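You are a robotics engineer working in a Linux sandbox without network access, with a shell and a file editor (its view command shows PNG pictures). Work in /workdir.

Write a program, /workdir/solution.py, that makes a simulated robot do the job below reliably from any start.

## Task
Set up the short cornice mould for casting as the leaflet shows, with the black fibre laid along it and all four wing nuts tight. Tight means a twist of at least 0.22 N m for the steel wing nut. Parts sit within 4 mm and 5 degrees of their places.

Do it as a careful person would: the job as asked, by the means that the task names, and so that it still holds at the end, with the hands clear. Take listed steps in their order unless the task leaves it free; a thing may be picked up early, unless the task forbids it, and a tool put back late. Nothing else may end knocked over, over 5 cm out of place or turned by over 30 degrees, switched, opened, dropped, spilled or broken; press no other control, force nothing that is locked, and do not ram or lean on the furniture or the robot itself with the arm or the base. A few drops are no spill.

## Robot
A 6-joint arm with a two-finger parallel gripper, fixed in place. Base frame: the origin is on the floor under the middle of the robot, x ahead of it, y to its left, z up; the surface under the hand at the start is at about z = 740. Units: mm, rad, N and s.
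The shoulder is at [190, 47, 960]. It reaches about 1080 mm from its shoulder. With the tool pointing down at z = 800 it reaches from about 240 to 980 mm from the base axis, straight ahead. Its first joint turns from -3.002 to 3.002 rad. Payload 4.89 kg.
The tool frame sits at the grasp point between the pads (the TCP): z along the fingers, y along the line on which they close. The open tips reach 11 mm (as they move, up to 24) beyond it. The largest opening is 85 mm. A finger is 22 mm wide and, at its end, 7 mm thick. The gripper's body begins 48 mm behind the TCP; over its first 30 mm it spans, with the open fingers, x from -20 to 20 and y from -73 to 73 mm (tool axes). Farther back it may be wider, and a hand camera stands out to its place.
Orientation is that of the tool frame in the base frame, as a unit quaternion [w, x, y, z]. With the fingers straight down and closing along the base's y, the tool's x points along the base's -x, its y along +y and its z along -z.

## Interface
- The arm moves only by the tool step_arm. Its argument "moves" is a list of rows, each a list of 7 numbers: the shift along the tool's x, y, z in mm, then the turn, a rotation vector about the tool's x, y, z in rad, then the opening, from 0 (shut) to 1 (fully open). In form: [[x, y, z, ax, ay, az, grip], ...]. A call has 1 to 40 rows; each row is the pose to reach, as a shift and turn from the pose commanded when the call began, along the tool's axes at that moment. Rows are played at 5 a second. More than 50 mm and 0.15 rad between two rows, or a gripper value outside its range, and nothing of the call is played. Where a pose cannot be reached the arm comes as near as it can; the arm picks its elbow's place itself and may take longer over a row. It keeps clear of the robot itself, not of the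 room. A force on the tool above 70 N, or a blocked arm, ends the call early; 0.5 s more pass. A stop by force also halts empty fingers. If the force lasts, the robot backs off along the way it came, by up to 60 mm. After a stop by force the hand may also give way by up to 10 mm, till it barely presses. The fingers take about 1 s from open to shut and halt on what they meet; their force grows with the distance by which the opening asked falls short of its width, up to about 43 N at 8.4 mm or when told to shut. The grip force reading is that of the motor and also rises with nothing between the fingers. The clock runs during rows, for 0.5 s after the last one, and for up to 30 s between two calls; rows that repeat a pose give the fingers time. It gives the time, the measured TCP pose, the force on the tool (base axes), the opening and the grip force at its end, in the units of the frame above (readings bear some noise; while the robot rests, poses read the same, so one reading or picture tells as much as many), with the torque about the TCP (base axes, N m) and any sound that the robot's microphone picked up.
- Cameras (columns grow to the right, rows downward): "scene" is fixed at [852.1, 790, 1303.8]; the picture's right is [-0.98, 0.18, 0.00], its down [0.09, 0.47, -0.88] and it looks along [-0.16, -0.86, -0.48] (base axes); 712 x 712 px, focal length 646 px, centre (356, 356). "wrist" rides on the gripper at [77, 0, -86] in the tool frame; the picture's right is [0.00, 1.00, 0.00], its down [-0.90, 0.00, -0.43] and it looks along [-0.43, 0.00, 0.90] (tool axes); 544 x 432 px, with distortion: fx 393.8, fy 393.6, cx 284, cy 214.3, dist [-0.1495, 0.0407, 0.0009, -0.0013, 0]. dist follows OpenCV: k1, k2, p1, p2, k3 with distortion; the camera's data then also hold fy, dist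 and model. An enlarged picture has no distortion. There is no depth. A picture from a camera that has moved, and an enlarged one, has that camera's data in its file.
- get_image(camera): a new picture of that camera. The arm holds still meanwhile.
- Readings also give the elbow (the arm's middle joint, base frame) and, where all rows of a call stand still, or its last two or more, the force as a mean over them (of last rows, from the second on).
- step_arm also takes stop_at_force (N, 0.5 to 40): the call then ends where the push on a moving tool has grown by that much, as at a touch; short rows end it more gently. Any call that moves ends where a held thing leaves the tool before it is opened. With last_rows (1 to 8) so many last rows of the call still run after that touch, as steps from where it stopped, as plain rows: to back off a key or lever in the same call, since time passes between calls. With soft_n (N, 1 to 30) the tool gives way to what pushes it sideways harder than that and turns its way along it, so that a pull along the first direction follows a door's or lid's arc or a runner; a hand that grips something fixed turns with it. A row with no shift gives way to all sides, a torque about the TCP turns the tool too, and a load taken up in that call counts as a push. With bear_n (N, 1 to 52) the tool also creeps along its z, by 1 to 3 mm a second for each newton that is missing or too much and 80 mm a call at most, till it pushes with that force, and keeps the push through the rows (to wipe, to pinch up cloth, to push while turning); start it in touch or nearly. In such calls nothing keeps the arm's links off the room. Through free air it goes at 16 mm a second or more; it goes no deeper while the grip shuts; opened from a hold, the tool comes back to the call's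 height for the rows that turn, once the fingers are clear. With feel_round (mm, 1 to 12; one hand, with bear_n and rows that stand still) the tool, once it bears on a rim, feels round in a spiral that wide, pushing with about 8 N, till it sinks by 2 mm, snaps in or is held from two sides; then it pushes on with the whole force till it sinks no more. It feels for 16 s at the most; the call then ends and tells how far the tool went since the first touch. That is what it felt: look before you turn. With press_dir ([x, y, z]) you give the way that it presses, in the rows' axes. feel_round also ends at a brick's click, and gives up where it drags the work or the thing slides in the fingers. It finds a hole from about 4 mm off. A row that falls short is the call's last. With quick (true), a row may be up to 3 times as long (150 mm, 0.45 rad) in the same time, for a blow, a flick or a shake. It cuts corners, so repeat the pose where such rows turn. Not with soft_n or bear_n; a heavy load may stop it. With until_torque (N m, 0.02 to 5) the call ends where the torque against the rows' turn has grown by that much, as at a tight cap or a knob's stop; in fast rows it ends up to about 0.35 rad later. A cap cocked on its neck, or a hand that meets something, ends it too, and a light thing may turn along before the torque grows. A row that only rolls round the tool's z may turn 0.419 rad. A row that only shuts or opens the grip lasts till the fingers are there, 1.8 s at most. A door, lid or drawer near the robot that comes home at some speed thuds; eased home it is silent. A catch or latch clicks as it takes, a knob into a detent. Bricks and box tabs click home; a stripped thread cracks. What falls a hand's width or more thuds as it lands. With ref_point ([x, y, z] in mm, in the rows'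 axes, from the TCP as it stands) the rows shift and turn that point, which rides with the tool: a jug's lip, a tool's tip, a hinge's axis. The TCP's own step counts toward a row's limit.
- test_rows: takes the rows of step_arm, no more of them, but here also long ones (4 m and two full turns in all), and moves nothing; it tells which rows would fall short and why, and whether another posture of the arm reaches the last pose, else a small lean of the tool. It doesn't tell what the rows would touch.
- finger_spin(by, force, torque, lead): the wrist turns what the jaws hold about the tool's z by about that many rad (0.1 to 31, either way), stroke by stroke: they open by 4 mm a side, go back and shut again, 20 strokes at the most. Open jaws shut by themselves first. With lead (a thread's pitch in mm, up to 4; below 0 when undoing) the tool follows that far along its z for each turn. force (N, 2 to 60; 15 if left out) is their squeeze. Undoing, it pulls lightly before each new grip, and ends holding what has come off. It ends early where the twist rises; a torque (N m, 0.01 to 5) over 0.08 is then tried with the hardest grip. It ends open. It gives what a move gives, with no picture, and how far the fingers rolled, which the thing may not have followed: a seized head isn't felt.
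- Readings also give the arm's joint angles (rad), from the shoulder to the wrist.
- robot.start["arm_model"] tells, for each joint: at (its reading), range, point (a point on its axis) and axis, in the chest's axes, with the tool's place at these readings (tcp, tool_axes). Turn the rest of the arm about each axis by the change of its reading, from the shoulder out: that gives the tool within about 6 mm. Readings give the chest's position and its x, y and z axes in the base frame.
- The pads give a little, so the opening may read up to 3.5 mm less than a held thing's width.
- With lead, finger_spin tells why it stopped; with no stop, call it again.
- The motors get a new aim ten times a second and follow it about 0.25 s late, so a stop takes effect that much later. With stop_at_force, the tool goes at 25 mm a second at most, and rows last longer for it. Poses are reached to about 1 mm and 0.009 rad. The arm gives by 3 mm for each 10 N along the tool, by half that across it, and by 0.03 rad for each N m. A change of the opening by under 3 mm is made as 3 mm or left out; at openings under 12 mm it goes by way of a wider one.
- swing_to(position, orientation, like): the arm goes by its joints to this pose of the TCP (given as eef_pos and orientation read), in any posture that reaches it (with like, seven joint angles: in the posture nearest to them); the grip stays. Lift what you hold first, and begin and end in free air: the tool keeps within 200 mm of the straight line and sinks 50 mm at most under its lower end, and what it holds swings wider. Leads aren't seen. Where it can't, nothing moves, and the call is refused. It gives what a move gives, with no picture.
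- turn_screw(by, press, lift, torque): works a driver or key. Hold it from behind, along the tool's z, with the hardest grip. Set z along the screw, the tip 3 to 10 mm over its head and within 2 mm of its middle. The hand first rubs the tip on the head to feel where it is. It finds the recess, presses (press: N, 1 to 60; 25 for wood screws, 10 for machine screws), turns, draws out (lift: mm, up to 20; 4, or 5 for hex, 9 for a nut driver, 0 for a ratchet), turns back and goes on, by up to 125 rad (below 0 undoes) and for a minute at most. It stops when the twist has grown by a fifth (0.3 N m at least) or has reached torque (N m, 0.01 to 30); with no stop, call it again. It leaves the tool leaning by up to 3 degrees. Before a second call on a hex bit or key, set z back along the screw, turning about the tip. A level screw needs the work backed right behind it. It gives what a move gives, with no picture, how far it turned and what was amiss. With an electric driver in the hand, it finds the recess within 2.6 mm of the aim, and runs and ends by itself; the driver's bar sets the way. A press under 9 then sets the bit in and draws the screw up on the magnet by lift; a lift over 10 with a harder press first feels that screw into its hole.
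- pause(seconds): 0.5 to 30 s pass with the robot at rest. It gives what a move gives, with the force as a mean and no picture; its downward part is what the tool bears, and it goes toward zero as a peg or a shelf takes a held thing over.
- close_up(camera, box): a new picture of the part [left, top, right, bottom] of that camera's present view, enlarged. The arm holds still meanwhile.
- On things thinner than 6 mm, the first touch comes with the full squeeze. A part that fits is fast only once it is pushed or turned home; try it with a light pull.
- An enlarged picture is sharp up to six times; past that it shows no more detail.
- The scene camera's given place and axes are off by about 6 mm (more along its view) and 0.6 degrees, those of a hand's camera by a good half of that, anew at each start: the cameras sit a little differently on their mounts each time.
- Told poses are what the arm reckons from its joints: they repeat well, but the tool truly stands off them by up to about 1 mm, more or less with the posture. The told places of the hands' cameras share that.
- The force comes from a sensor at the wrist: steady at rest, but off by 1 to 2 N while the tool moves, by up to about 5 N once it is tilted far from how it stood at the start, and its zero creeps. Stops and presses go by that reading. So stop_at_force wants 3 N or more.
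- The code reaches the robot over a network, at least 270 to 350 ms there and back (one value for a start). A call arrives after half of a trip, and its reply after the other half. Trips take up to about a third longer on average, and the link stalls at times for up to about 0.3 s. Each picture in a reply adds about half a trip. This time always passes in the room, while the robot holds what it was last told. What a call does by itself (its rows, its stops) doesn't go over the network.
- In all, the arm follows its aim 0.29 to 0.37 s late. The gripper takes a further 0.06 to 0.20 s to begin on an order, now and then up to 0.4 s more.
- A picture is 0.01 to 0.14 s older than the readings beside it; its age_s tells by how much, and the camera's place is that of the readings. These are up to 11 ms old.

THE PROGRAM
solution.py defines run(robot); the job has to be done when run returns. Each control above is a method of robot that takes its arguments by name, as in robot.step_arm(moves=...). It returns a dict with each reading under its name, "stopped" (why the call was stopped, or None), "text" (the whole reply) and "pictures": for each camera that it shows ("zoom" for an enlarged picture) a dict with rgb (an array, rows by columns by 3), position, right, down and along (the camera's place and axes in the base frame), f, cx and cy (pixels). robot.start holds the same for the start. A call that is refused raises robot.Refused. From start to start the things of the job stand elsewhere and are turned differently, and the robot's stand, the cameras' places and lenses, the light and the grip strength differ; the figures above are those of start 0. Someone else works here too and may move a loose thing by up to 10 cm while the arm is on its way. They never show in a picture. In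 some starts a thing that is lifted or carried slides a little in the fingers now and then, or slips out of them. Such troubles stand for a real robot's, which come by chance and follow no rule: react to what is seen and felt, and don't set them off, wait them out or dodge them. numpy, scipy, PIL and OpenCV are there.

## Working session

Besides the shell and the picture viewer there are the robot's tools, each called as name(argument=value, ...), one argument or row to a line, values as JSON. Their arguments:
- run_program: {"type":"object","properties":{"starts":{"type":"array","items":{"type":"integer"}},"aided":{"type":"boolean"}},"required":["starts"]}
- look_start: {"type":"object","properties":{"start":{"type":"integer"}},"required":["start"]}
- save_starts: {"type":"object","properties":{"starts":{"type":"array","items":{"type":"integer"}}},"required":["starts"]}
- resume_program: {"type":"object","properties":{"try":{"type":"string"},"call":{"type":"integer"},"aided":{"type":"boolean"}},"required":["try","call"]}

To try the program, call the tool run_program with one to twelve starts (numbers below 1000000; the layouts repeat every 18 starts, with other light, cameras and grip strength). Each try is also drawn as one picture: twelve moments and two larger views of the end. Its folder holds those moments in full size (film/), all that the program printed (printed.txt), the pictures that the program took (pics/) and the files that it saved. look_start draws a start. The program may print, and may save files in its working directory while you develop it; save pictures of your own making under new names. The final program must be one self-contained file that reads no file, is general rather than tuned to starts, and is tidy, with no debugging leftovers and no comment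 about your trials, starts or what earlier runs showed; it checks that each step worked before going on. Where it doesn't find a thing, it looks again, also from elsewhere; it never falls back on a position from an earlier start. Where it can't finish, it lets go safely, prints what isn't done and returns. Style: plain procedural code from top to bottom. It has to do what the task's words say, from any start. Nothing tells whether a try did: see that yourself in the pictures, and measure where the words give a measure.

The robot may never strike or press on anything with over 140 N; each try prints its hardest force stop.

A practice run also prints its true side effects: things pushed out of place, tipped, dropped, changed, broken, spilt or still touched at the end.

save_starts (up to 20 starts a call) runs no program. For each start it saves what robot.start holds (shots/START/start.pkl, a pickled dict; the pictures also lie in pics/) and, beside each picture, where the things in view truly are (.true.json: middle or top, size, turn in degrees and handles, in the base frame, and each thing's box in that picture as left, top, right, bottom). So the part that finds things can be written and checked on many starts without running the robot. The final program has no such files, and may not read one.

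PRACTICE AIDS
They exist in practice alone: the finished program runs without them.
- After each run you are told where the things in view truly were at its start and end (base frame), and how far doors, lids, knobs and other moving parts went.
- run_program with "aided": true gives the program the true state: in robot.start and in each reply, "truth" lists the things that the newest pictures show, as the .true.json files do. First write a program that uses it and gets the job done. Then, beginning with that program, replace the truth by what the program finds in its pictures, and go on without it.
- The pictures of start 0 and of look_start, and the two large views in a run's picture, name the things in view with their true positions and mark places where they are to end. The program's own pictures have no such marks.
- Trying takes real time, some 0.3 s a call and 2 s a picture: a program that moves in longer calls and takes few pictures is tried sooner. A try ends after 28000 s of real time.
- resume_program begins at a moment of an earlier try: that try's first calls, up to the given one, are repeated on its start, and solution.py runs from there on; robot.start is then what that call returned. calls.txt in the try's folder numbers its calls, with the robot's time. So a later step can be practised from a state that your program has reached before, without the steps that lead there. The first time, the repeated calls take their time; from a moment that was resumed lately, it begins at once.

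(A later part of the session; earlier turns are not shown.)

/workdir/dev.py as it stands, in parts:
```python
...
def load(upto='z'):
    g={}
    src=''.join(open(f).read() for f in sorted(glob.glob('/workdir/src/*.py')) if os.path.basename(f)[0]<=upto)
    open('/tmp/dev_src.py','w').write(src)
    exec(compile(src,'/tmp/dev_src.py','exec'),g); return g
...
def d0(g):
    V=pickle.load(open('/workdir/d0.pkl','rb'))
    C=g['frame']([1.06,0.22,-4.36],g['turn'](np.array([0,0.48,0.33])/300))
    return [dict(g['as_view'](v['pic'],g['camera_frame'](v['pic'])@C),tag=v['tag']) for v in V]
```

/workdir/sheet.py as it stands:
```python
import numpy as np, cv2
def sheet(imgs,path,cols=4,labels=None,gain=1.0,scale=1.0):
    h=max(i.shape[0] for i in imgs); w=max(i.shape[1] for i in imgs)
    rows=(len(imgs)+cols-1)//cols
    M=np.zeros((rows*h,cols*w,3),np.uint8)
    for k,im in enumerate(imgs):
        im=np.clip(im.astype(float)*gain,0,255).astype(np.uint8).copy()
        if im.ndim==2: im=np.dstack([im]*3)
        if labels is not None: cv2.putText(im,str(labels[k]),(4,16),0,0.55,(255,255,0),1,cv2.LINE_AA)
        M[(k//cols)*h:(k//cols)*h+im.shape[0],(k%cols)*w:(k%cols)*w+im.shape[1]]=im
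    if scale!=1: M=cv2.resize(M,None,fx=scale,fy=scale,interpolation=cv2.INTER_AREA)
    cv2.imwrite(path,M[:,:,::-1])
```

```bash
cd /workdir && cat src/h_look.py src/i_handle.py
```

```text
# ---------------------------------------------------------------- looking round

SURE = {"rack": 0.45, "rule": 0.4, "lath": 0.42, "bridge": 0.35, "stop": 0.3, "wad": 0.62, "pin": 0.4, "nut": 0.65}


def new_thing(cell, kind, pose):
    thing = SimpleNamespace(kind=kind, pose=pose, placed=False, misses=[])
    cell.things.append(thing)
    return thing


def forget(cell, thing):
    cell.things = [other for other in cell.things if other is not thing]


def middle(thing):
    boxes = SHAPES[thing.kind]["boxes"]
    return carry(thing.pose, (boxes.min((0, 1)) + boxes.max((0, 1))) / 2)


def outer_points(thing):
    return carry(thing.pose, corners(SHAPES[thing.kind]["boxes"]).reshape(-1, 3))


def visit(cell, target, distance, roll=None, lean=None):
    """Take the hand camera to where it sees a point; returns whether it got there."""
    tool = vantage(cell, target, distance, roll, lean)
    return tool is not None and travel(cell, tool, None if cell.held else 85)


def find_bed(cell):
    """Find the bed, and use it to learn how the hand camera really sits on its mount."""
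    picture = cell.robot.start["pictures"]["scene"]
    spots = [pose[:3, 3] for _, _, pose in bed_guesses(as_view(picture, camera_frame(picture)))]
    spots += [cell.pivots[0] * (1, 1, 0) + turn(EZ * yaw) @ point(680, 0, TABLE) for yaw in (0, -0.7, 0.7, -1.4, 1.4)]
    for spot in spots:
        if visit(cell, spot, 520):
            first = look(cell)
            _, share, pose = bed_guesses(first)[0]
            if share > 0.7:
                break
    else:
        return False
    pose[2, 3] = TABLE + PLATE
    cell.bed = new_thing(cell, "bed", fit(SHAPES["bed"], pose, [first], (10, 10, 0, 0, 0, 0.1), (6, 3, 2))[0])
    cell.berth = new_thing(cell, "berth", cell.bed.pose)
    stops = list(zip(np.linspace(-2.7, 2.7, 8), (0.35, -0.2, 0, 0.35, -0.2, 0.35, 0, -0.2), (0, 2, 3, 1, 2, 0, 1, 3)))
    wide, close = [], []
    for roll, lean, stud in stops[::-1] if cell.joints[5] > 0 else stops:
        ends = carry(cell.bed.pose, [STUDS[stud], STUDS[stud] * (1, 1, 0)])
        if visit(cell, ends[0], 190, roll, lean):
            wide.append(look(cell))
            close.append(look(cell, ends, 25))
    play_room = (4, 4, 6, 0.01, 0.01, 0.01)
    pose, _, rough = fit(SHAPES["bed"], cell.bed.pose, [first] + wide, (10, 10, 3, 0, 0, 0.1), (16, 10, 6, 3), (), play_room)
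    views = [dict(view, eye=view["eye"] @ rough) for view in wide + close]
    cell.bed.pose, share, fine = fit(SHAPES["bed"], pose, views, (10, 10, 10, 0, 0, 0.1), (3, 2, 1, 0.6), (), play_room)
    cell.correction = rough @ fine
    cell.table = cell.bed.pose[2, 3] - PLATE
    print('bed', cell.bed.pose[:3, 3], np.degrees(heading(cell.bed.pose[:3, 0])), share, cell.correction[:3, 3])  #dbg
    return share > 0.7


def sweep(cell, nudge=0.0):
    """Pictures of the whole table."""
    views = []
    for x, y in ((-150, -150), (-450, -150), (-450, 130), (-170, 100), (170, 100), (450, 150), (450, -130), (150, -150)):
        if visit(cell, carry(cell.bed.pose, (x + nudge, y + nudge, -PLATE)), 400):
            views.append(look(cell))
        if y == 100 and visit(cell, carry(cell.bed.pose, (0.6 * x, 230, 120)), 380, lean=-0.2):
            views.append(look(cell))
    return views


def gather(cell, views, grid):
    """Find whatever is still missing; returns whether all things are known."""
    for kind, count in COUNTS.items():
        while sum(thing.kind == kind for thing in cell.things) < count:
            score, share, pose = find(cell, kind, views, grid)
            print('  found', kind, round(float(score), 2), round(float(share), 2), (inverse(cell.bed.pose) @ pose)[:3, 3], 'up', pose[2, :3])  #dbg
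            if score < SURE[kind] or share < 0.45:
                break
            new_thing(cell, kind, pose)
    return all(sum(thing.kind == kind for thing in cell.things) == count for kind, count in COUNTS.items())


def whole_table(cell):
    return chart(cell.bed.pose @ shift(0, 40, -PLATE), (660, 340), 2)


def survey(cell):
    """Find the leaflet and every loose thing, looking again from elsewhere for any that is missing."""
    views = []
    for nudge in (0, 60, -60):
        views += sweep(cell, nudge)
        cell.wood = wood_colour(cell.bed.pose, views)
        if cell.berth:
            pose, share = find_leaflet(cell, views)
            print('leaflet', (inverse(cell.bed.pose) @ pose)[:3, 3], share)  #dbg
            if share > 0.7:
                forget(cell, cell.berth)
                cell.berth = None
                new_thing(cell, "leaflet", pose)
        if gather(cell, views, whole_table(cell)):
            return


def look_again(cell, thing):
    """Find a thing anew that isn't where it was: near there at first, then all over the table."""
    print('  look again', thing.kind)  #dbg
    spot = np.r_[middle(thing)[:2], cell.table]
    forget(cell, thing)
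    rise(cell)
    views = []
    for aside in (point(-90, -40, 0), point(90, -40, 0), point(0, 60, 0)):
        if visit(cell, spot + cell.bed.pose[:3, :3] @ aside, 340):
            views.append(look(cell))
    half = 130 + np.abs(SHAPES[thing.kind]["boxes"]).max()
    if not gather(cell, views, chart(frame(spot, cell.bed.pose[:3, :3]), (half, half), 2)):
        survey(cell)
    for other in cell.things[-1:]:
        if other.kind == thing.kind and apart(other.pose, thing.pose)[0] < 8:
            other.misses = thing.misses


def rise(cell):
    """Lift the hand, and what it holds, above all that stands on the table."""
    height = cell.table + CRUISE + 10 - lowest(carried(cell, cell.aim, cell.width))
    if height > 1:
        go(cell, above(cell, cell.aim, height), step=25)


def presence(cell, thing, view):
    """How far a picture shows a thing's colour where it should be; None if that spot is out of sight."""
    boxes = SHAPES[thing.kind]["boxes"]
    shares = np.linspace(0.15, 0.85, 9)[:, None, None]
    centres, lengths = boxes.mean(1), (boxes[:, 1] - boxes[:, 0]) * EX
    points = carry(thing.pose, (centres + (shares - 0.5) * lengths).reshape(-1, 3))
    pixels, depth = project(view, points)
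    seen = in_picture(view, pixels, 4) & (depth > 30)
    for pose, solid, grow in view["blockers"] + blockers(cell, thing):
        back = inverse(pose)
        seen &= ~hidden(carry(back, view["eye"][:3, 3]), carry(back, points), solid, grow + 1)
    if seen.sum() < max(4, 0.2 * len(points)):
        return None
    blur = int(4 * view["f"] / depth.mean()) + 1
    return sample(cv2.dilate(tint(cell, view, thing.kind), np.ones((blur, blur))), pixels[seen]).mean()


def strays(cell, view):
    """The loose things that a picture shows not to be where they were."""
    loose = [thing for thing in cell.things if thing.kind in COUNTS and not thing.placed and thing is not cell.held]
    levels = [(presence(cell, thing, view), thing) for thing in loose]
    print('    presence', [(t.kind, round(float(v), 2)) for v, t in levels if v is not None and v < 0.6])  #dbg
    return [thing for level, thing in levels if level is not None and level < 0.25]


def refit(cell, thing, views, reaches=(6, 3, 2, 1)):
    """Measure a thing that lies loose; returns whether the pictures show it."""
    pose, share = settle(cell, thing.kind, thing.pose, views, reaches, thing)
    if len(views) > 2 or share < 0.6:
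        free, better, _ = fit(SHAPES[thing.kind], thing.pose, views, (3, 3, 3, 0.1, 0.1, 0.1), (5, 3, 2, 1), blockers(cell, thing))
        if better > share + 0.08:
            pose, share = free, better
    print('    refit', thing.kind, round(share, 2), (inverse(thing.pose) @ pose)[:3, 3], 1000 * turn_of(inverse(thing.pose) @ pose))  #dbg
    if share > 0.5:
        thing.pose = pose
    return share > 0.5


def sight_held(cell, view):
    """The pose in which a picture shows the held thing, which may have slid or swung between the pads."""
    thing, closing = cell.held, abs(cell.grasp[:3, 1])
    form = SHAPES[thing.kind]
    if thing.kind == "wad" and closing[1] > 0.9:
        form = dict(form, body=form["body"] * (1, min(1, (cell.width + 2.5) / 42), 1))
    expected = cell.tool @ inverse(cell.grasp)
    expected = moved(expected, cell.depth_error * unit(expected[:3, 3] - view["eye"][:3, 3]))
    give = np.r_[0.6 + 4 * (1 - closing), 0.015 + 0.1 * closing + 0.15 * EZ * (thing.kind == "wad")]
    pose, share, _ = fit(form, expected, [view], give * 0.4, (2, 1, 0.6))
    pads = cell.tool @ shift(0, 0, tip(cell.width) - 10)
    for swing, reach in ((0, 4), (0, 9), (-0.12, 6), (0.12, 6), (-0.25, 6), (0.25, 6), (-0.4, 6), (0.4, 6)):
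        if share < 0.85:
            start = pads @ spin(EY, swing) @ inverse(pads) @ expected
            slid, better, _ = fit(form, start, [view], give, (reach, reach * 0.6, 2, 1, 0.6))
            if better > share + 0.07:
                pose, share = slid, better
    print('    in hand', thing.kind, round(share, 2), (inverse(expected) @ pose)[:3, 3], 1000 * turn_of(inverse(expected) @ pose), 'w', cell.width)  #dbg
    if apart(pose, expected)[0] > 2.6 or apart(pose, expected)[1] > 0.05: print('    SLID', thing.kind, cell.robot.n, round(share, 2), (pose - expected)[:3, 3], 1000 * turn_of(inverse(expected) @ pose))  #dbg
    return pose if share > 0.45 else expected


def learn_depth(cell):
    """One picture tells a small thing's distance poorly: learn its error while the thing still rests."""
    cell.depth_error = 0.0
    if cell.held.kind in ("nut", "pin", "wad"):
        view = look(cell, outer_points(cell.held), 14)
        eye, resting_at = view["eye"][:3, 3], (cell.tool @ inverse(cell.grasp))[:3, 3]
        for _ in range(2):
            cell.depth_error = np.linalg.norm(sight_held(cell, view)[:3, 3] - eye) - np.linalg.norm(resting_at - eye)
        print('    depth error', cell.depth_error)  #dbg


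def measure_grasp(cell, view=None):
    """Measure how the thing sits in the fingers; returns whether it is there at all."""
    thing = cell.held
    thing.pose = cell.tool @ inverse(cell.grasp)
    if cell.width < max(0.6 * cell.gripped, cell.opening + 0.8):
        return False
    view = view or look(cell, outer_points(thing), 14)
    pose = sight_held(cell, view)
    thing.pose = moved(pose, -cell.depth_error * unit(pose[:3, 3] - view["eye"][:3, 3]))
    cell.grasp = inverse(thing.pose) @ cell.tool
    return True

# ---------------------------------------------------------------- picking and placing

def pick(cell, plan):
    """Take a thing as planned and lift it; returns whether it is in the hand."""
    thing, grasp = plan.thing, plan.grasp
    print('  pick', thing.kind, 'cost', round(plan.cost, 1), 'at', (inverse(cell.bed.pose) @ thing.pose)[:3, 3], 'open', plan.opening, 'lean', round(grasp.lean, 2), 'G', grasp.pose[:3, 3], grasp.pose[:3, 2])  #dbg
    planned, views = thing.pose, []
    if thing.kind == "pin" and visit(cell, middle(thing), 200, lean=-0.25):
        views = [look(cell, outer_points(thing), 12)] * 2
    hover, _ = approach(cell, thing, closing_pose(cell, thing, grasp), plan.opening)
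    if not travel(cell, hover, plan.opening):
        return retire(cell, thing)
    wide = look(cell)
    lost = strays(cell, wide)
    if not lost and not refit(cell, thing, views + [wide if thing.kind in ("rule", "lath") else look(cell, outer_points(thing))]):
        lost = [thing]
    for other in lost:
        look_again(cell, other)
    if lost or apart(planned, thing.pose)[1] > 0.3:
        return False
    tool = closing_pose(cell, thing, grasp)
    hover, near = approach(cell, thing, tool, plan.opening)
    if not go(cell, near, step=20):
        return retire(cell, thing)
    trim(cell, near, (0, 0, 40))
    arrived = go(cell, moved(cell.aim, tool[:3, 3] - near[:3, 3]), stop_at_force=5)
    print('    down', arrived, (inverse(tool) @ cell.tool)[:3, 3], cell.force)  #dbg
    if not arrived and apart(cell.tool, tool)[0] > 2.5:
        thing.misses.append(tool)
        go(cell, near)
        return retire(cell, thing)
    jaws(cell, grasp.width - 7 if thing.kind == "wad" and not grasp.fetch else 0)
    print('    shut', cell.width, cell.force)  #dbg
    least = 0.4 * grasp.width if grasp.fetch else grasp.width - 6
    if not least < cell.width < grasp.width + (12 if grasp.fetch else 4):
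        thing.misses.append(tool)
        jaws(cell, plan.opening)
        go(cell, near)
        return retire(cell, thing)
    held = grasp.pose if grasp.lean else inverse(thing.pose) @ cell.tool
    cell.held, cell.gripped = thing, cell.width
    cell.grasp = held if grasp.fetch else squared(held, grasp.pose)
    learn_depth(cell)
    go(cell, moved(cell.aim, 15 * EZ), step=5)
    rise(cell)
    return holding(cell)


def squared(held, planned):
    """The grasp once the pads have centred the thing and turned it flat against them."""
    change = inverse(planned) @ held
    return planned @ frame(change[:3, 3] * (1, 0, 1), turn(turn_of(change) * EY))


def retire(cell, thing):
    """After a failed approach: find the thing anew."""
    print('    retire', cell.stopped)  #dbg
    look_again(cell, thing)
    return False


def holding(cell, view=None):
    """Check the grasp; a thing that has slipped out is looked for."""
    if measure_grasp(cell, view):
        return True
    thing, cell.held = cell.held, None
    print('    LOST', thing.kind, cell.width, cell.stopped, (inverse(cell.bed.pose) @ thing.pose)[:3, 3])  #dbg
    look_again(cell, thing)
    return False


def bring(cell, goal, height):
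    """Carry the held thing to a height over a goal; returns whether it is still in the hand."""
    for _ in range(3):
        tool = above(cell, goal @ cell.grasp, height)
        arrived = travel(cell, tool)
        if not holding(cell):
            return False
        if arrived:
            break
    return True


def let_go(cell, pose):
    """Open the fingers a little and draw them off a thing that rests at a pose."""
    thing = cell.held
    jaws(cell, cell.gripped + (13 if thing.kind == "wad" else 9))
    thing.pose, cell.held = pose, None
    hover, near = approach(cell, thing, cell.aim, cell.opening)
    play(cell, line(cell.aim, near, 10) + line(near, hover, 20) + [hover])


def set_down(cell, goals):
    """Put the held thing down at the best of some poses; returns whether it got there."""
    thing = cell.held
    choice = best_goal(cell, thing.kind, cell.grasp, cell.gripped, goals, surroundings(cell, floor=-3))
    if choice is None:
        return False
    goal = choice[1]
    if not bring(cell, goal, max(30, cell.table + CRUISE - goal[2, 3])):
        return False
    go(cell, moved(goal @ cell.grasp, 8 * EZ), step=15)
    go(cell, moved(cell.aim, (goal[2, 3] - (cell.tool @ inverse(cell.grasp))[2, 3] + 0.3) * EZ), step=2, stop_at_force=3)
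    print('    set down', (inverse(goal) @ cell.tool @ inverse(cell.grasp))[:3, 3], cell.force, cell.stopped)  #dbg
    let_go(cell, goal)
    return True


def park(cell):
    """Put the held thing on a free spot of the table, or, failing that, down where it is."""
    thing = cell.held
    if not set_down(cell, free_spots(cell, thing)) and cell.held:
        go(cell, moved(cell.aim, -250 * EZ), step=5, stop_at_force=4)
        let_go(cell, cell.tool @ inverse(cell.grasp))
        look_again(cell, thing)


def fetch(cell, thing):
    """Carry a thing to where it is easy to take; returns whether there was a way to do that."""
    plan = plan_pick(cell, thing)
    if plan and pick(cell, plan):
        park(cell)
        if any(other is thing for other in cell.things):
            look_again(cell, thing)
    return plan is not None


def take(cell, kind, goals):
    """Get a loose thing of a kind into the hand, held so that it can be let go at one of the goals."""
    for _ in range(8):
        loose = [thing for thing in cell.things if thing.kind == kind and not thing.placed]
        if not loose:
            survey(cell)
            loose = [thing for thing in cell.things if thing.kind == kind and not thing.placed]
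            if not loose:
                return False
        plans = [plan for plan in (plan_pick(cell, thing, goals(thing)) for thing in loose) if plan]
        if plans:
            if pick(cell, min(plans, key=lambda plan: (plan.thing.pose[2, 2] < 0.7, plan.cost))):
                return True
        elif not any(fetch(cell, thing) for thing in loose):
            return False
    return False


def align(cell, place, height):
    """Hold the thing at a height over its seat, as measured in one picture with what it is to rest on."""
    thing = cell.held
    for _ in range(2):
        tool = moved(seat(cell, place), height * EZ) @ cell.grasp
        go(cell, tool, step=15)
        thing.pose = cell.tool @ inverse(cell.grasp)
        view = look(cell, np.vstack([outer_points(thing), carry(seat(cell, place), (0, 0, 20))]), 20)
        if not holding(cell, view):
            return False
        for under in [under.thing for under, _ in place.rests]:
            pose, share, _ = fit(SHAPES[under.kind], under.pose, [view], (0.4, 0.4, 0.2, 0, 0, 0.002), (1.5, 0.8), blockers(cell, under))
            print('    under', under.kind, round(share, 2), (inverse(under.pose) @ pose)[:3, 3])  #dbg
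            if share > 0.6:
                under.pose = pose
        distance, angle = apart(tool, moved(seat(cell, place), height * EZ) @ cell.grasp)
        if distance < 2 and angle < 0.02:
            break
    trim(cell, moved(seat(cell, place), height * EZ) @ cell.grasp, inverse(cell.grasp)[:3, 3])
    print('    aligned', (inverse(seat(cell, place)) @ cell.tool @ inverse(cell.grasp))[:3, 3], 1000 * turn_of(inverse(seat(cell, place)) @ cell.tool @ inverse(cell.grasp)))  #dbg
    return True


def height_over(cell, goal):
    return (cell.tool @ inverse(cell.grasp))[2, 3] - goal[2, 3]


def lower(cell, goal, height, force):
    """Lower the held thing till it is at a height over a goal, or touches; returns how high it then is."""
    go(cell, moved(cell.aim, (height - height_over(cell, goal)) * EZ), step=2.5, stop_at_force=force)
    print('    lower', height, (inverse(goal) @ cell.tool @ inverse(cell.grasp))[:3, 3], cell.force, cell.moment, bool(cell.stopped))  #dbg
    return height_over(cell, goal)


def insert(cell, place):
    """Put the held thing into its seat; returns whether it was let go there."""
    thing, entry = cell.held, ENTRY[place.kind]
    choice = best_goal(cell, thing.kind, cell.grasp, cell.gripped, variants(thing.kind, seat(cell, place)), surroundings(cell))
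    if choice is None:
        return False
    cell.grasp = inverse(seat(cell, place)) @ choice[1] @ cell.grasp
    if not bring(cell, seat(cell, place), entry + 35):
        return False
    for _ in range(3):
        if not align(cell, place, entry + 7):
            return False
        goal, upright = seat(cell, place), cell.aim[:3, :3]
        room = place_cost(cell, thing.kind, cell.grasp, cell.gripped, goal, surroundings(cell))
        if room is None:
            break
        height = lower(cell, goal, room[1] - 1.5 * (room[1] == 0), 3.5)
        if entry and height > max(entry - 5, room[1] + 2):
            play(cell, [cell.aim] * 3, bear_n=6, feel_round=3, press_dir=(-cell.aim[2, :3]).tolist())
            print('    felt', (inverse(goal) @ cell.tool @ inverse(cell.grasp))[:3, 3], cell.force, cell.text[-300:].split('\n')[-1])  #dbg
            play(cell, [frame(cell.tool[:3, 3], upright)] * 2)
            if not holding(cell):
                return False
            height = max(carry(thing.pose, [x * EX for _, x in place.rests] + [0 * EX])[:, 2]) - goal[2, 3]
        if entry and room[1] + 2 < height < entry - 3:
            height = lower(cell, goal, room[1], 7)
        if not entry or height < max(room[1] + 2.5, entry - 25):
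            let_go(cell, goal)
            return True
        go(cell, frame(cell.tool[:3, 3] + (entry + 7 - height) * EZ, upright), step=8)
    rise(cell)
    return False


def inspect(cell, place, thing, views=None):
    """Measure a thing at its place; returns whether it sits there."""
    if views is None:
        views = [look(cell, outer_points(thing), 15)]
        if visit(cell, middle(thing), 300 if thing.kind in ("rule", "lath") else 190, lean=0.3):
            views.append(look(cell, outer_points(thing), 15))
    give = (3, 3, 1, 0.1, 0.05, 0.1) if thing.kind == "wad" else (3, 1.5, 0.4, 0.01, 0.002, 0.01)
    pose, share, _ = fit(SHAPES[thing.kind], thing.pose, views, give, (5, 3, 2, 1), blockers(cell, thing))
    error = inverse(cell.bed.pose @ place.pose) @ pose
    print('    inspect', place.name, round(share, 2), error[:3, 3], np.degrees(turn_of(error)))  #dbg
    if share > 0.5:
        thing.pose = pose
    return share > 0.5 and np.linalg.norm(error[:3, 3]) < 3.2 and abs(turn_of(error)[2]) < np.radians(3.5)


def fill(cell, place):
    """Get a thing to its place, trying again where that fails."""
    for _ in range(5):
        if not take(cell, place.kind, lambda thing: variants(place.kind, seat(cell, place))):
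            return False
        thing = cell.held
        if not insert(cell, place):
            if cell.held:
                park(cell)
        elif inspect(cell, place, thing):
            thing.placed, place.thing = True, thing
            return True
    return False
```

```bash
cd /workdir && cat src/j_nut.py src/k_run.py x_dev.py mk.sh ed.py lg.sh dev.py t13.py v1.py v2.py
```

```text
# ---------------------------------------------------------------- wing nuts

LEAD, WRIST_END, WING_GRIP, SNUG, TIGHT = 1.25, 2.8, 10.3, 0.15, 0.42


def nut_goals(cell, place, thing):
    """A nut that lies is first stood on a side rule; one that stands goes on its stud."""
    if thing.pose[2, 2] < 0.7:
        return stands(cell)
    return [(0, moved(seat(cell, place), (STUD_TOP - RULE_TOP) * EZ) @ spin(EZ, yaw)) for yaw in np.arange(4) * np.pi / 2]


def on_axis(cell, spot, roll):
    """The tool straight down at a spot, with the wrist at a given angle."""
    joints = solve(cell, frame(spot) @ DOWN, 0)
    return frame(spot) @ DOWN @ spin(EZ, roll - joints[5])


def roll_by(cell, angle, sink=0.0, step=0.4, **options):
    """Roll the tool about its axis (above zero tightens) while it sinks."""
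    count = int(np.ceil(abs(angle) / step))
    poses = [moved(cell.aim @ spin(EZ, angle * k / count), -sink * k / count * EZ) for k in range(1, count + 1)]
    done = True
    for first in range(0, count, int(3 / step)):
        done = done and play(cell, poses[first:first + int(3 / step)], **options)
    return done


def start_thread(cell, place):
    """Set the held nut on its stud and turn it till it has caught; returns how far it has gone down, or None."""
    top = moved(seat(cell, place), (STUD_TOP - RULE_TOP) * EZ)
    goal = on_axis(cell, carry(top, cell.grasp[2, 3] * EZ), -WRIST_END) @ inverse(cell.grasp)
    goal = frame(top[:3, 3]) @ spin(EZ, heading(goal[:3, 0]))
    if not bring(cell, goal, 30):
        return None
    for attempt in range(4):
        go(cell, moved(goal, 6 * EZ) @ cell.grasp, step=12)
        if not holding(cell):
            return None
        aside = 0.7 * bool(attempt) * turn(EZ * 2.1 * attempt) @ EX
        trim(cell, moved(goal, 6 * EZ + aside) @ cell.grasp, inverse(cell.grasp)[:3, 3])
        print('    nut over', (inverse(top) @ cell.tool @ inverse(cell.grasp))[:3, 3], 'j6', cell.joints[5])  #dbg
        free = cell.force
        lower(cell, goal, -4, 3)
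        play(cell, [moved(cell.aim, -EZ)] * 3)
        print('    pressed', height_over(cell, goal), cell.force - free)  #dbg
        if roll_by(cell, 2 * WRIST_END, 2 * WRIST_END * LEAD / (2 * np.pi), 0.13, until_torque=0.2):
            play(cell, [cell.aim] * 2)
            depth = -height_over(cell, goal)
            print('    turned', (inverse(top) @ cell.tool @ inverse(cell.grasp))[:3, 3], cell.force - free, cell.moment)  #dbg
            for lift in (2, 1, 1):
                play(cell, [moved(cell.aim, lift * EZ)] * 3)
                print('    pull', height_over(cell, goal), cell.force - free)  #dbg
                if free[2] - cell.force[2] > 2.5:
                    play(cell, [frame(cell.tool[:3, 3] - EZ, cell.aim[:3, :3])] * 2)
                    return depth
        print('    not caught', cell.stopped)  #dbg
        roll_by(cell, -WRIST_END - cell.joints[5], -2, 0.13)
    rise(cell)
    return None


def grip_wings(cell, thing):
    """Roll the open hand back and shut it on the faces of a nut's wings, just over its boss."""
    lowest_roll = -WRIST_END + 0.1
    tool = moved(thing.pose @ DOWN, (WING_GRIP + tip(3)) * EZ)
    roll = lowest_roll + (solve(cell, tool, 0)[5] - lowest_roll) % np.pi
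    play(cell, [cell.aim] * 3, 48)
    roll_by(cell, roll - cell.joints[5])
    trim(cell, frame(tool[:3, 3], cell.aim[:3, :3]))
    for _ in range(4):
        play(cell, [cell.aim] * 2, 0)
        print('    wings', cell.width, 'j6', round(cell.joints[5], 2), 'tips', round(cell.tool[2, 3] - tip(3) - thing.pose[2, 3], 1), cell.force, cell.moment)  #dbg
        if 1.5 < cell.width < 6:
            return True
        change = EZ if cell.width >= 6 else -2 * EZ
        jaws(cell, 22)
        play(cell, [moved(cell.aim, change)] * 2)
        thing.pose = moved(thing.pose, 0.7 * change)
    return False


def see_nut(cell, thing, give):
    pose, share, _ = fit(SHAPES["nut"], thing.pose, [look(cell, outer_points(thing), 10)], give, (3, 2, 1, 0.6))
    print('    see nut', round(share, 2), (inverse(thing.pose) @ pose)[:3, 3], 1000 * turn_of(inverse(thing.pose) @ pose))  #dbg
    if share > 0.5:
        thing.pose = pose
    return share > 0.5


def tighten(cell, zero):
    """Turn on in small steps till the twist is reached or the grip gives; returns the twist."""
    twist = cell.moment[2] - zero
    while twist < TIGHT and cell.joints[5] < WRIST_END + 0.12 and cell.width > 1.5:
        play(cell, [cell.aim @ spin(EZ, np.clip(0.6 * (TIGHT - twist), 0.03, 0.12))] * 2)
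        twist = cell.moment[2] - zero
        print('      tighten', round(twist, 3), round(cell.joints[5], 2), cell.width)  #dbg
    return twist


def run_down(cell, place, thing):
    """Turn a nut down its stud, half a turn at a time, and tighten it; returns whether it is tight."""
    home, snug = seat(cell, place)[:3, 3], False
    for _ in range(16):
        if not grip_wings(cell, thing):
            return False
        zero, roll = cell.moment[2], cell.joints[5]
        stopped = not roll_by(cell, WRIST_END - roll, 0, 0.1 if snug else 0.25, until_torque=SNUG)
        twist = tighten(cell, zero) if snug and stopped else 0.0
        snug, turned = stopped, cell.joints[5] - roll
        thing.pose = thing.pose @ spin(EZ, -turned)
        thing.pose[2, 3] = max(home[2], thing.pose[2, 3] - turned * LEAD / (2 * np.pi))
        print('    stroke', round(turned, 2), 'z', round(thing.pose[2, 3] - home[2], 1), 'twist', round(cell.moment[2] - zero, 3), cell.force, snug)  #dbg
        if twist >= TIGHT:
            return True
    return False


def fasten(cell, place):
    """Get a wing nut on to its stud and tight."""
    for _ in range(8):
        if not take(cell, "nut", lambda thing: nut_goals(cell, place, thing)):
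            return False
        thing = cell.held
        if thing.pose[2, 2] < 0.7:
            if set_down(cell, stands(cell)):
                thing.pose = frame(thing.pose[:3, 3] * (1, 1, 0) + (cell.bed.pose[2, 3] + RULE_TOP) * EZ) @ spin(EZ, heading(thing.pose[:3, 0]))
        else:
            depth = start_thread(cell, place)
            if depth is not None:
                thing.pose = frame(seat(cell, place)[:3, 3] + (STUD_TOP - RULE_TOP - 1.1) * EZ) @ spin(EZ, heading((cell.tool @ inverse(cell.grasp))[:3, 0]))
                cell.held, thing.placed, place.thing = None, True, thing
                tight = run_down(cell, place, thing)
                play(cell, [cell.aim] * 3, 30)
                go(cell, moved(cell.aim, 35 * EZ), step=12)
                return see_nut(cell, thing, (0.5, 0.5, 1, 0, 0, 0.3)) and tight
        if cell.held:
            park(cell)
    return False

# ---------------------------------------------------------------- the job

def hemmed_in(cell, places):
    """The loose things that could no longer be taken when their turn comes."""
    later, stuck = SimpleNamespace(**vars(cell)), []
    kinds = list(dict.fromkeys(place.kind for place in places))
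    for step, kind in enumerate(kinds):
        built = [SimpleNamespace(kind=place.kind, pose=cell.bed.pose @ place.pose) for place in places if place.kind in kinds[:step]]
        for thing in [thing for thing in cell.things if thing.kind == kind]:
            later.things = built + [other for other in cell.things if other.kind not in kinds[:step + 1]]
            if plan_pick(later, thing) is None:
                stuck.append(thing)
    return stuck


def prepare(cell, places):
    if not find_bed(cell):
        return False
    survey(cell)
    for thing in hemmed_in(cell, places):
        fetch(cell, thing)
    return True


def build(cell, places):
    for place in places:
        if not place.done:
            place.done = fasten(cell, place) if place.kind == "nut" else fill(cell, place)
            if not place.done:
                return


def run(robot):
    cell, places = connect(robot), mould()
    if prepare(cell, places):
        build(cell, places)
    if cell.held:
        park(cell)
    go(cell, above(cell, cell.aim, 120))
    missing = [place.name for place in places if not place.done]
    print("Not done: " + ", ".join(missing) if missing else "The mould is set up.")

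# ---- dev wrapper
import pickle, os, json, time, traceback
np.set_printoptions(suppress=True, precision=1, linewidth=250)
class Proxy:
    def __init__(s, robot, n=0): s.r=robot; s.n=n; s.start=robot.start; s.Refused=robot.Refused; s.t=0
    def __getattr__(s, name):
        f=getattr(s.r,name)
        def call(**k):
            s.n+=1; r=f(**k); s.t=r.get('time_s',s.t)
            if name=='close_up': print('      [pic',s.n,']',end='')
            if r.get('stopped') and 'stop_at_force' not in k and 'until_torque' not in k: print('    STOPPED',s.n,r['stopped'])
            for l in r.get('text','').split('\n'):
                if 'sound' in l.lower() or 'heard' in l.lower() or 'thud' in l.lower(): print('    SOUND',s.n,l[:200])
            return r
        return call
CFG=json.load(open('/workdir/cfg.json'))
def save(cell,places,tag):
    r=cell.robot; cell.robot=None
    pickle.dump((cell,places,r.n),open(f'state_{r.n:04d}_{tag}.pkl','wb')); cell.robot=r
    print(f'== {tag} call {r.n} t={r.t:.0f} cpu={time.process_time():.0f}',flush=True)
def build(cell, places):
    for place in places:
        if not place.done and place.kind not in CFG.get('skip',()) and all(u.done for u,_ in place.rests):
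            save(cell,places,place.name.replace(' ','_'))
            if place.name==CFG.get('until'): return
            place.done = fasten(cell, place) if place.kind == "nut" else fill(cell, place)
            if not place.done: print('FAILED',place.name)
            if not place.done and place.kind=='rule': return
    save(cell,places,'end')
_run=run; _connect=connect; _mould=mould; _prepare=prepare
def run(robot):
    global connect,mould,prepare
    if CFG.get('state'):
        cell,places,n=pickle.load(open(CFG['state'],'rb')); cell.robot=Proxy(robot,n); note(cell,robot.start)
        connect=lambda r:cell; mould=lambda:places; prepare=lambda c,p:True
    import sys
    out=sys.stdout; sys.stdout=open('log.txt','w',buffering=1)
    try: _run(Proxy(robot))
    except Exception: print(traceback.format_exc())
    sys.stdout=out
    L=open('log.txt').read().split('\n')
    print('\n'.join(l[:160] for l in L[:-2] if any(k in l for k in ('LOST','retire','Error','SOUND','FAILED')))[-600:]); print(L[-2][:120])
#!/bin/bash
# mk.sh upto extra.py : build solution.py from src parts (letters <= upto) plus a dev script
cd /workdir; : > solution.py
for f in src/*.py; do b=$(basename $f); [[ "${b:0:1}" > "$1" ]] || cat $f >> solution.py; done
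shift; for f in "$@"; do cat $f >> solution.py; done
python3 -m py_compile solution.py
def sub(f,a,b,n=1):
    f='/workdir/src/'+f if not f.startswith('/') else f
    s=open(f).read(); assert s.count(a)==n,(f,a,s.count(a)); open(f,'w').write(s.replace(a,b))
def func(f,name,text):
    "replace a top-level function"
    import re
    f='/workdir/src/'+f; s=open(f).read(); i=s.index(f'def {name}(')
    m=re.search(r'\n\n\n(?=\S)|\n\n(?=#)',s[i:]); j=i+m.start() if m else len(s.rstrip('\n'))
    open(f,'w').write(s[:i]+text.strip('\n')+s[j:])
#!/bin/bash
# lg.sh run from to : compact log
sed -n "/== $2/,/== ${3:-ZZZ}/p" /workdir/runs/$1/log.txt | sed 's/  *\[pic \([0-9]*\) \]/ #\1/g; s/stopped in row/row/; s/; the commanded.*one//; s/; the commanded.*got//; s/  */ /g' | cut -c1-${4:-150}
import glob,pickle,os,sys,json,time
import numpy as np,cv2
from sheet import sheet
def load(upto='z'):
    g={}
    src=''.join(open(f).read() for f in sorted(glob.glob('/workdir/src/*.py')) if os.path.basename(f)[0]<=upto)
    open('/tmp/dev_src.py','w').write(src)
    exec(compile(src,'/tmp/dev_src.py','exec'),g); return g
def draw(g,view,items,gain=1.3):
    im=np.clip(view['rgb']*gain,0,255).astype(np.uint8).copy()
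    for form,pose in items:
        if isinstance(form,str): form=g['SHAPES'][form]
        eye=g['carry'](g['inverse'](pose),view['eye'][:3,3])
        if not len(form['edges']) and not form['rings']:
            form=g['shape']([e for b in form['boxes'] for e in g['prism']([(b[0,0],b[0,1]),(b[1,0],b[0,1]),(b[1,0],b[1,1]),(b[0,0],b[1,1])],2,b[0,2],b[1,2])])
        P,_=g['outline'](form,eye,np.clip(8*np.linalg.norm(eye)/view['f'],0.7,6))
        u,d=g['project'](view,g['carry'](pose,P))
        for x,y in u[(d>20)&g['in_picture'](view,u)]: cv2.circle(im,(int(x*16),int(y*16)),12,(0,255,255),-1,cv2.LINE_AA,4)
    return im
def data(g,L):
    D=pickle.load(open(f'/workdir/data/{L}.pkl','rb'))
    for k in ('first','cal','survey','leaf'):
        for v in D[k]: v['soft']=cv2.GaussianBlur(v['rgb'].astype(np.float32),(0,0),0.8)
    D['scene']['soft']=cv2.GaussianBlur(D['scene']['rgb'].astype(np.float32),(0,0),0.8)
    return D
def truth(L): return json.load(open(f'/workdir/shots/{L}/pics/000_scene.true.json'))['things']
KIND={'green side rule':'rule','red end stop':'stop','pine lath':'lath','blue bridge':'bridge','fibre wad':'wad','brass pin':'pin','steel wing nut':'nut'}
def true_poses(g,things):
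    out=[]
    for t in things:
        k=KIND.get(t['name'])
        if k is None: continue
        yaw=np.radians(t['yaw'])+(np.pi/2 if k in('stop','bridge') else 0)
        out.append((k,g['frame']([t['centre'][0],t['centre'][1],t['foot_top_z'][0]],g['turn'](g['EZ']*yaw)),t))
    return out
def d0(g):
    V=pickle.load(open('/workdir/d0.pkl','rb'))
    C=g['frame']([1.06,0.22,-4.36],g['turn'](np.array([0,0.48,0.33])/300))
    return [dict(g['as_view'](v['pic'],g['camera_frame'](v['pic'])@C),tag=v['tag']) for v in V]
from dev import *
from v1 import picfile
g=load('k'); globals().update({k:v for k,v in g.items() if not k.startswith('__')})
np.set_printoptions(suppress=True, precision=2, linewidth=250)
def state(run,tag):
    return pickle.load(open(sorted(glob.glob(f'runs/{run}/state_*{tag}*.pkl'))[-1],'rb'))
def getview(run,call,cell):
    f=picfile(run,call); j=json.load(open(f.replace('.png','.json'))); j['rgb']=cv2.imread(f)[:,:,::-1]
    v=as_view(j,camera_frame(j)@cell.correction); v['tool']=camera_frame(j)@inverse(cell.mount); return v
if __name__=='__main__':
    ims=[]
    for run,calls,tag in (('028_start2',(155,),'left_fibre'),('026_start2',(556,558,580,582),'left_fibre')):
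        cell,places,n=state(run,tag)
        for c in calls:
            v=getview(run,c,cell)
            for sx in (-1,1):
              for sy in (-1,1):
                gr=chart(cell.bed.pose@shift(sx*158,sy*68,42),(14,14),0.1); u,d=project(v,gr.points)
                if not in_picture(v,u).all(): continue
                im=np.clip(sample(v['rgb'],u)*1.7,0,255).astype(np.uint8)
                for y in (60,65,67,):
                    r=int(140+(sy*y-sy*68)*10); im[r,::6]=(0,255,255)
                for x in (151,165):
                    r=int(140+(sx*x-sx*158)*10); im[::6,r]=(0,255,255)
                ims.append(im)
    sheet(ims,'/tmp/v.png',4)
import sys,cv2,glob
from sheet import sheet
def picfile(run,call):
    calls=[int(l.split()[0]) for l in open(f'runs/{run}/calls.txt') if 'close_up' in l]
    files=sorted(glob.glob(f'runs/{run}/pics/*_zoom.png'),key=lambda f:int(f.split('/')[-1].split('_')[0]))
    return files[calls.index(int(call))-len(calls)]
if __name__=='__main__':
    run=sys.argv[1]; ids=sys.argv[2].split(','); cols=int(sys.argv[3]) if len(sys.argv)>3 else 3
    sheet([cv2.imread(picfile(run,i))[:,:,::-1] for i in ids],'/tmp/v.png',cols,ids,float(sys.argv[4]) if len(sys.argv)>4 else 1.6,float(sys.argv[5]) if len(sys.argv)>5 else 0.8)
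import cv2,sys
from v1 import picfile
from sheet import sheet
L=[(a.split(':')[0],int(i)) for a in sys.argv[2:] for i in a.split(':')[1].split(',')]
cols,gain,scale=[float(x) for x in sys.argv[1].split(',')]
sheet([cv2.imread(picfile(r,i))[:,:,::-1] for r,i in L],'/tmp/v.png',int(cols),[f'{r[4:]} {i}' for r,i in L],gain,scale)
```

```bash
cd /workdir && ls runs | tr '\n' ' '; grep -n -E "LOST|STOPPED|SOUND|SLID" runs/029_start*/log.txt runs/02[4-8]_start*/log.txt 2>/dev/null | sed 's/  *\[pic \([0-9]*\) \]/ #\1/g; s/  */ /g' | cut -c1-230 | head -60; nproc; free -g
```

```text
002_start13 004_start0 005_start0 006_start0 007_start0 008_start0 009_start0 010_start0 011_start0 012_start0 013_start0 014_start0 015_start0 016_start0 017_start0 018_start0 019_start0 020_start0 021_start0 021_start11 022_start19 022_start20 022_start21 022_start22 022_start23 022_start24 022_start25 022_start26 022_start27 023_start28 023_start29 023_start30 023_start31 023_start32 023_start33 023_start34 023_start35 023_start36 024_start6 025_start0 025_start2 026_start0 026_start2 027_start2 028_start2 028_start3 029_start2 029_start3 029_start4 029_start5 029_start7 029_start8 runs/029_start2/log.txt:164: STOPPED 331 stopped in row 4: the held thing left the tool; the commanded pose is now the measured one
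runs/029_start2/log.txt:165: LOST nut 21.6 stopped in row 4: the held thing left the tool; the commanded pose is now the measured one [ 409.7 -175.7 74.1]
runs/029_start2/log.txt:174: SLID nut 344 0.96 [-0.1 0.5 4.8] [454.6 -5.8 5.5]
runs/029_start2/log.txt:176: SLID nut 344 0.96 [ 1.6 -1.3 2.1] [454.9 -6.3 3.6]
runs/029_start2/log.txt:179: SLID nut 347 0.96 [ 1.6 -1.4 1.9] [442.2 -9.6 6. ]
runs/029_start2/log.txt:245: SLID nut 491 0.95 [0.2 0.1 5. ] [444. -6.3 2.4]
runs/029_start2/log.txt:247: SLID nut 491 0.95 [ 1.8 -1.6 2.4] [445.5 -6.9 2.7]
runs/029_start2/log.txt:250: SLID nut 494 0.97 [ 1.9 -1.7 2.3] [445.1 -6. -0.6]
runs/029_start2/log.txt:341: SLID wad 655 0.93 [-1.9 0.2 2.3] [ 0.9 51.6 -3. ]
runs/029_start2/log.txt:350: SLID wad 669 0.95 [1.4 1.9 3.5] [ 0.5 47.8 -5.3]
runs/029_start2/log.txt:380: SLID wad 719 0.92 [3.5 0.5 5.8] [ 1.8 -59.5 6.5]
runs/029_start2/log.txt:382: SLID wad 719 0.94 [ 0.5 -0.6 0.8] [ 2.4 -72.6 7.7]
runs/029_start2/log.txt:385: SLID wad 722 0.85 [-1.3 -0.5 -1. ] [ 0.8 -53.1 -0.4]
runs/029_start2/log.txt:539: STOPPED 981 stopped in row 3: it sank and bears again, or is held from two sides; the commanded pose is now the measured one
runs/029_start2/log.txt:542: SLID pin 983 0.73 [ 4.1 -2.7 -0.3] [14.8 73.9 -1. ]
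runs/029_start3/log.txt:117: SLID nut 218 0.76 [ 0.1 1.6 -0.5] [-94.8 -68.2 53.1]
runs/029_start3/log.txt:268: STOPPED 655 stopped in row 3: it sank and bears again, or is held from two sides; the commanded pose is now the measured one
runs/029_start3/log.txt:295: SLID wad 696 0.97 [-0.4 -1.7 2.7] [ 3. 72.2 -10.8]
runs/029_start3/log.txt:323: SLID wad 795 0.86 [-0.2 -0.8 1.3] [ 3.2 51.5 -15.9]
runs/029_start3/log.txt:326: SLID wad 798 0.93 [ 0.2 -0.6 0.7] [ 3. 62. -6.7]
runs/029_start3/log.txt:338: SLID wad 815 0.93 [-0.4 -1.3 1.6] [ 3.1 66.9 -3.4]
runs/029_start3/log.txt:436: SLID pin 981 0.94 [-0.5 -1.8 -4.3] [38.6 7.6 -0.1]
runs/029_start4/log.txt:119: SLID nut 211 0.98 [ 0.3 -0.2 -0.2] [-65.4 -4.8 -3.9]
runs/029_start4/log.txt:218: STOPPED 432 stopped in row 1: the held thing left the tool; the commanded pose is now the measured one
runs/029_start4/log.txt:222: STOPPED 437 stopped in row 2: the held thing left the tool; the commanded pose is now the measured one
runs/029_start4/log.txt:223: STOPPED 438 stopped in row 1: the held thing left the tool; the commanded pose is now the measured one
runs/029_start4/log.txt:289: STOPPED 655 stopped in row 3: the held thing left the tool; the commanded pose is now the measured one
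runs/029_start4/log.txt:305: STOPPED 676 stopped in row 3: the held thing left the tool; the commanded pose is now the measured one
runs/029_start4/log.txt:312: SLID wad 682 0.29 [-8.9 -8.5 10.7] [ -57.3 -102.3 222.8]
runs/029_start4/log.txt:314: SLID wad 684 0.21 [-0.2 -0.3 5.3] [ -9. 69.9 116.9]
runs/029_start4/log.txt:331: STOPPED 765 stopped in row 3: the held thing left the tool; the commanded pose is now the measured one
runs/029_start4/log.txt:336: STOPPED 767 stopped in row 2: the held thing left the tool; the commanded pose is now the measured one
runs/029_start4/log.txt:337: STOPPED 768 stopped in row 3: the held thing left the tool; the commanded pose is now the measured one
runs/029_start4/log.txt:338: LOST wad 32.7 stopped in row 3: the held thing left the tool; the commanded pose is now the measured one [-332.1 -233.9 28.1]
runs/029_start4/log.txt:347: STOPPED 802 stopped in row 3: the held thing left the tool; the commanded pose is now the measured one
runs/029_start4/log.txt:352: LOST wad 32.7 None [-332.1 -233.6 67.5]
runs/029_start4/log.txt:367: STOPPED 835 stopped in row 3: the held thing left the tool; the commanded pose is now the measured one
runs/029_start4/log.txt:379: STOPPED 851 stopped in row 3: the held thing left the tool; the commanded pose is now the measured one
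runs/029_start4/log.txt:384: LOST wad 32.3 None [-319.8 -209.8 67.5]
runs/029_start4/log.txt:399: STOPPED 881 stopped in row 3: the held thing left the tool; the commanded pose is now the measured one
runs/029_start4/log.txt:417: SLID wad 905 0.83 [-0.3 1.5 2.3] [-72.2 30.4 237.7]
runs/029_start4/log.txt:419: SLID wad 905 0.88 [-0.3 1.5 2. ] [-55.9 25.5 263.4]
runs/029_start4/log.txt:422: SLID wad 908 0.91 [-0.5 1.1 1.9] [-51.9 2.2 305.1]
runs/029_start4/log.txt:431: STOPPED 928 stopped in row 3: the held thing left the tool; the commanded pose is now the measured one
runs/029_start4/log.txt:436: LOST wad 33.3 None [-399.3 -165.5 67. ]
runs/029_start4/log.txt:443: STOPPED 943 stopped in row 3: the held thing left the tool; the commanded pose is now the measured one
runs/029_start4/log.txt:448: STOPPED 945 stopped in row 4: the held thing left the tool; the commanded pose is now the measured one
runs/029_start4/log.txt:449: LOST wad 32.7 None [-399.3 -165.1 66.9]
runs/029_start4/log.txt:456: STOPPED 960 stopped in row 3: the held thing left the tool; the commanded pose is now the measured one
runs/029_start4/log.txt:517: STOPPED 1056 stopped in row 4: the held thing left the tool; the commanded pose is now the measured one
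runs/029_start4/log.txt:518: SOUND 1056 heard: thud
runs/029_start4/log.txt:519: LOST bridge 0.0 stopped in row 4: the held thing left the tool; the commanded pose is now the measured one [-143. 42.9 112.7]
runs/029_start5/log.txt:62: SLID nut 97 0.86 [1.5 1.3 2.2] [14.1 3.5 -1.6]
runs/029_start5/log.txt:174: SLID nut 333 0.7 [0.4 3.9 5.7] [-34.1 -32.5 11. ]
runs/029_start5/log.txt:176: SLID nut 333 0.71 [-0.2 1.1 0.9] [-84. -19.3 30.3]
runs/029_start5/log.txt:179: SLID nut 336 0.66 [-0.3 0.4 0.4] [-75.8 -5.9 0.3]
runs/029_start5/log.txt:181: SLID nut 338 0.78 [ 5.9 5.5 -0.5] [-592.2 -23.5 -30.6]
runs/029_start5/log.txt:196: SLID nut 418 0.77 [-12. 3.4 5.5] [ 9.6 -27.4 97. ]
runs/029_start5/log.txt:198: SLID nut 418 0.81 [-0.6 2.6 -0.1] [ 6.8 -15.8 99.7]
runs/029_start5/log.txt:201: SLID nut 421 0.83 [-0.1 2.5 -0.4] [ 6.9 -13.6 101.9]
2
               total        used        free      shared  buff/cache   available
Mem:               3           0           3           0           0           3
Swap:              0           0           0
```

```bash
cd /workdir && python3 - <<'E'
from dev import *
g=load('k'); V=d0(g)
print([(i,v['tag']) for i,v in enumerate(V[:64])])
E
```

```text
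[(0, 'bed'), (1, 'bed'), (2, 'bed'), (3, 'bed'), (4, 'bed'), (5, 'bed'), (6, 'bed'), (7, 'bed'), (8, 'bed'), (9, 'bed'), (10, 'bed'), (11, 'bed'), (12, 'bed'), (13, 'bed'), (14, 'bed'), (15, 'bed'), (16, 'bed'), (17, 'bed'), (18, 'bed'), (19, 'bed'), (20, 'bed'), (21, 'bed'), (22, 'bed'), (23, 'bed'), (24, 'bed'), (25, 'bed'), (26, 'bed'), (27, 'bed'), (28, 'bed'), (29, 'bed'), (30, 'bed'), (31, 'bed'), (32, 'bed'), (33, 'bed'), (34, 'bed'), (35, 'bed'), (36, 'bed'), (37, 'bed'), (38, 'bed'), (39, 'bed'), (40, 'bed'), (41, 'bed'), (42, 'bed'), (43, 'bed'), (44, 'bed'), (45, 'bed'), (46, 'bed'), (47, 'bed'), (48, 'bed'), (49, 'bed'), (50, 'bed'), (51, 'bed'), (52, 'bed'), (53, 'bed'), (54, 'bed'), (55, 'bed'), (56, 'bed'), (57, 'bed'), (58, 'bed'), (59, 'bed'), (60, 'bed'), (61, 'bed'), (62, 'bed'), (63, 'bed')]
```

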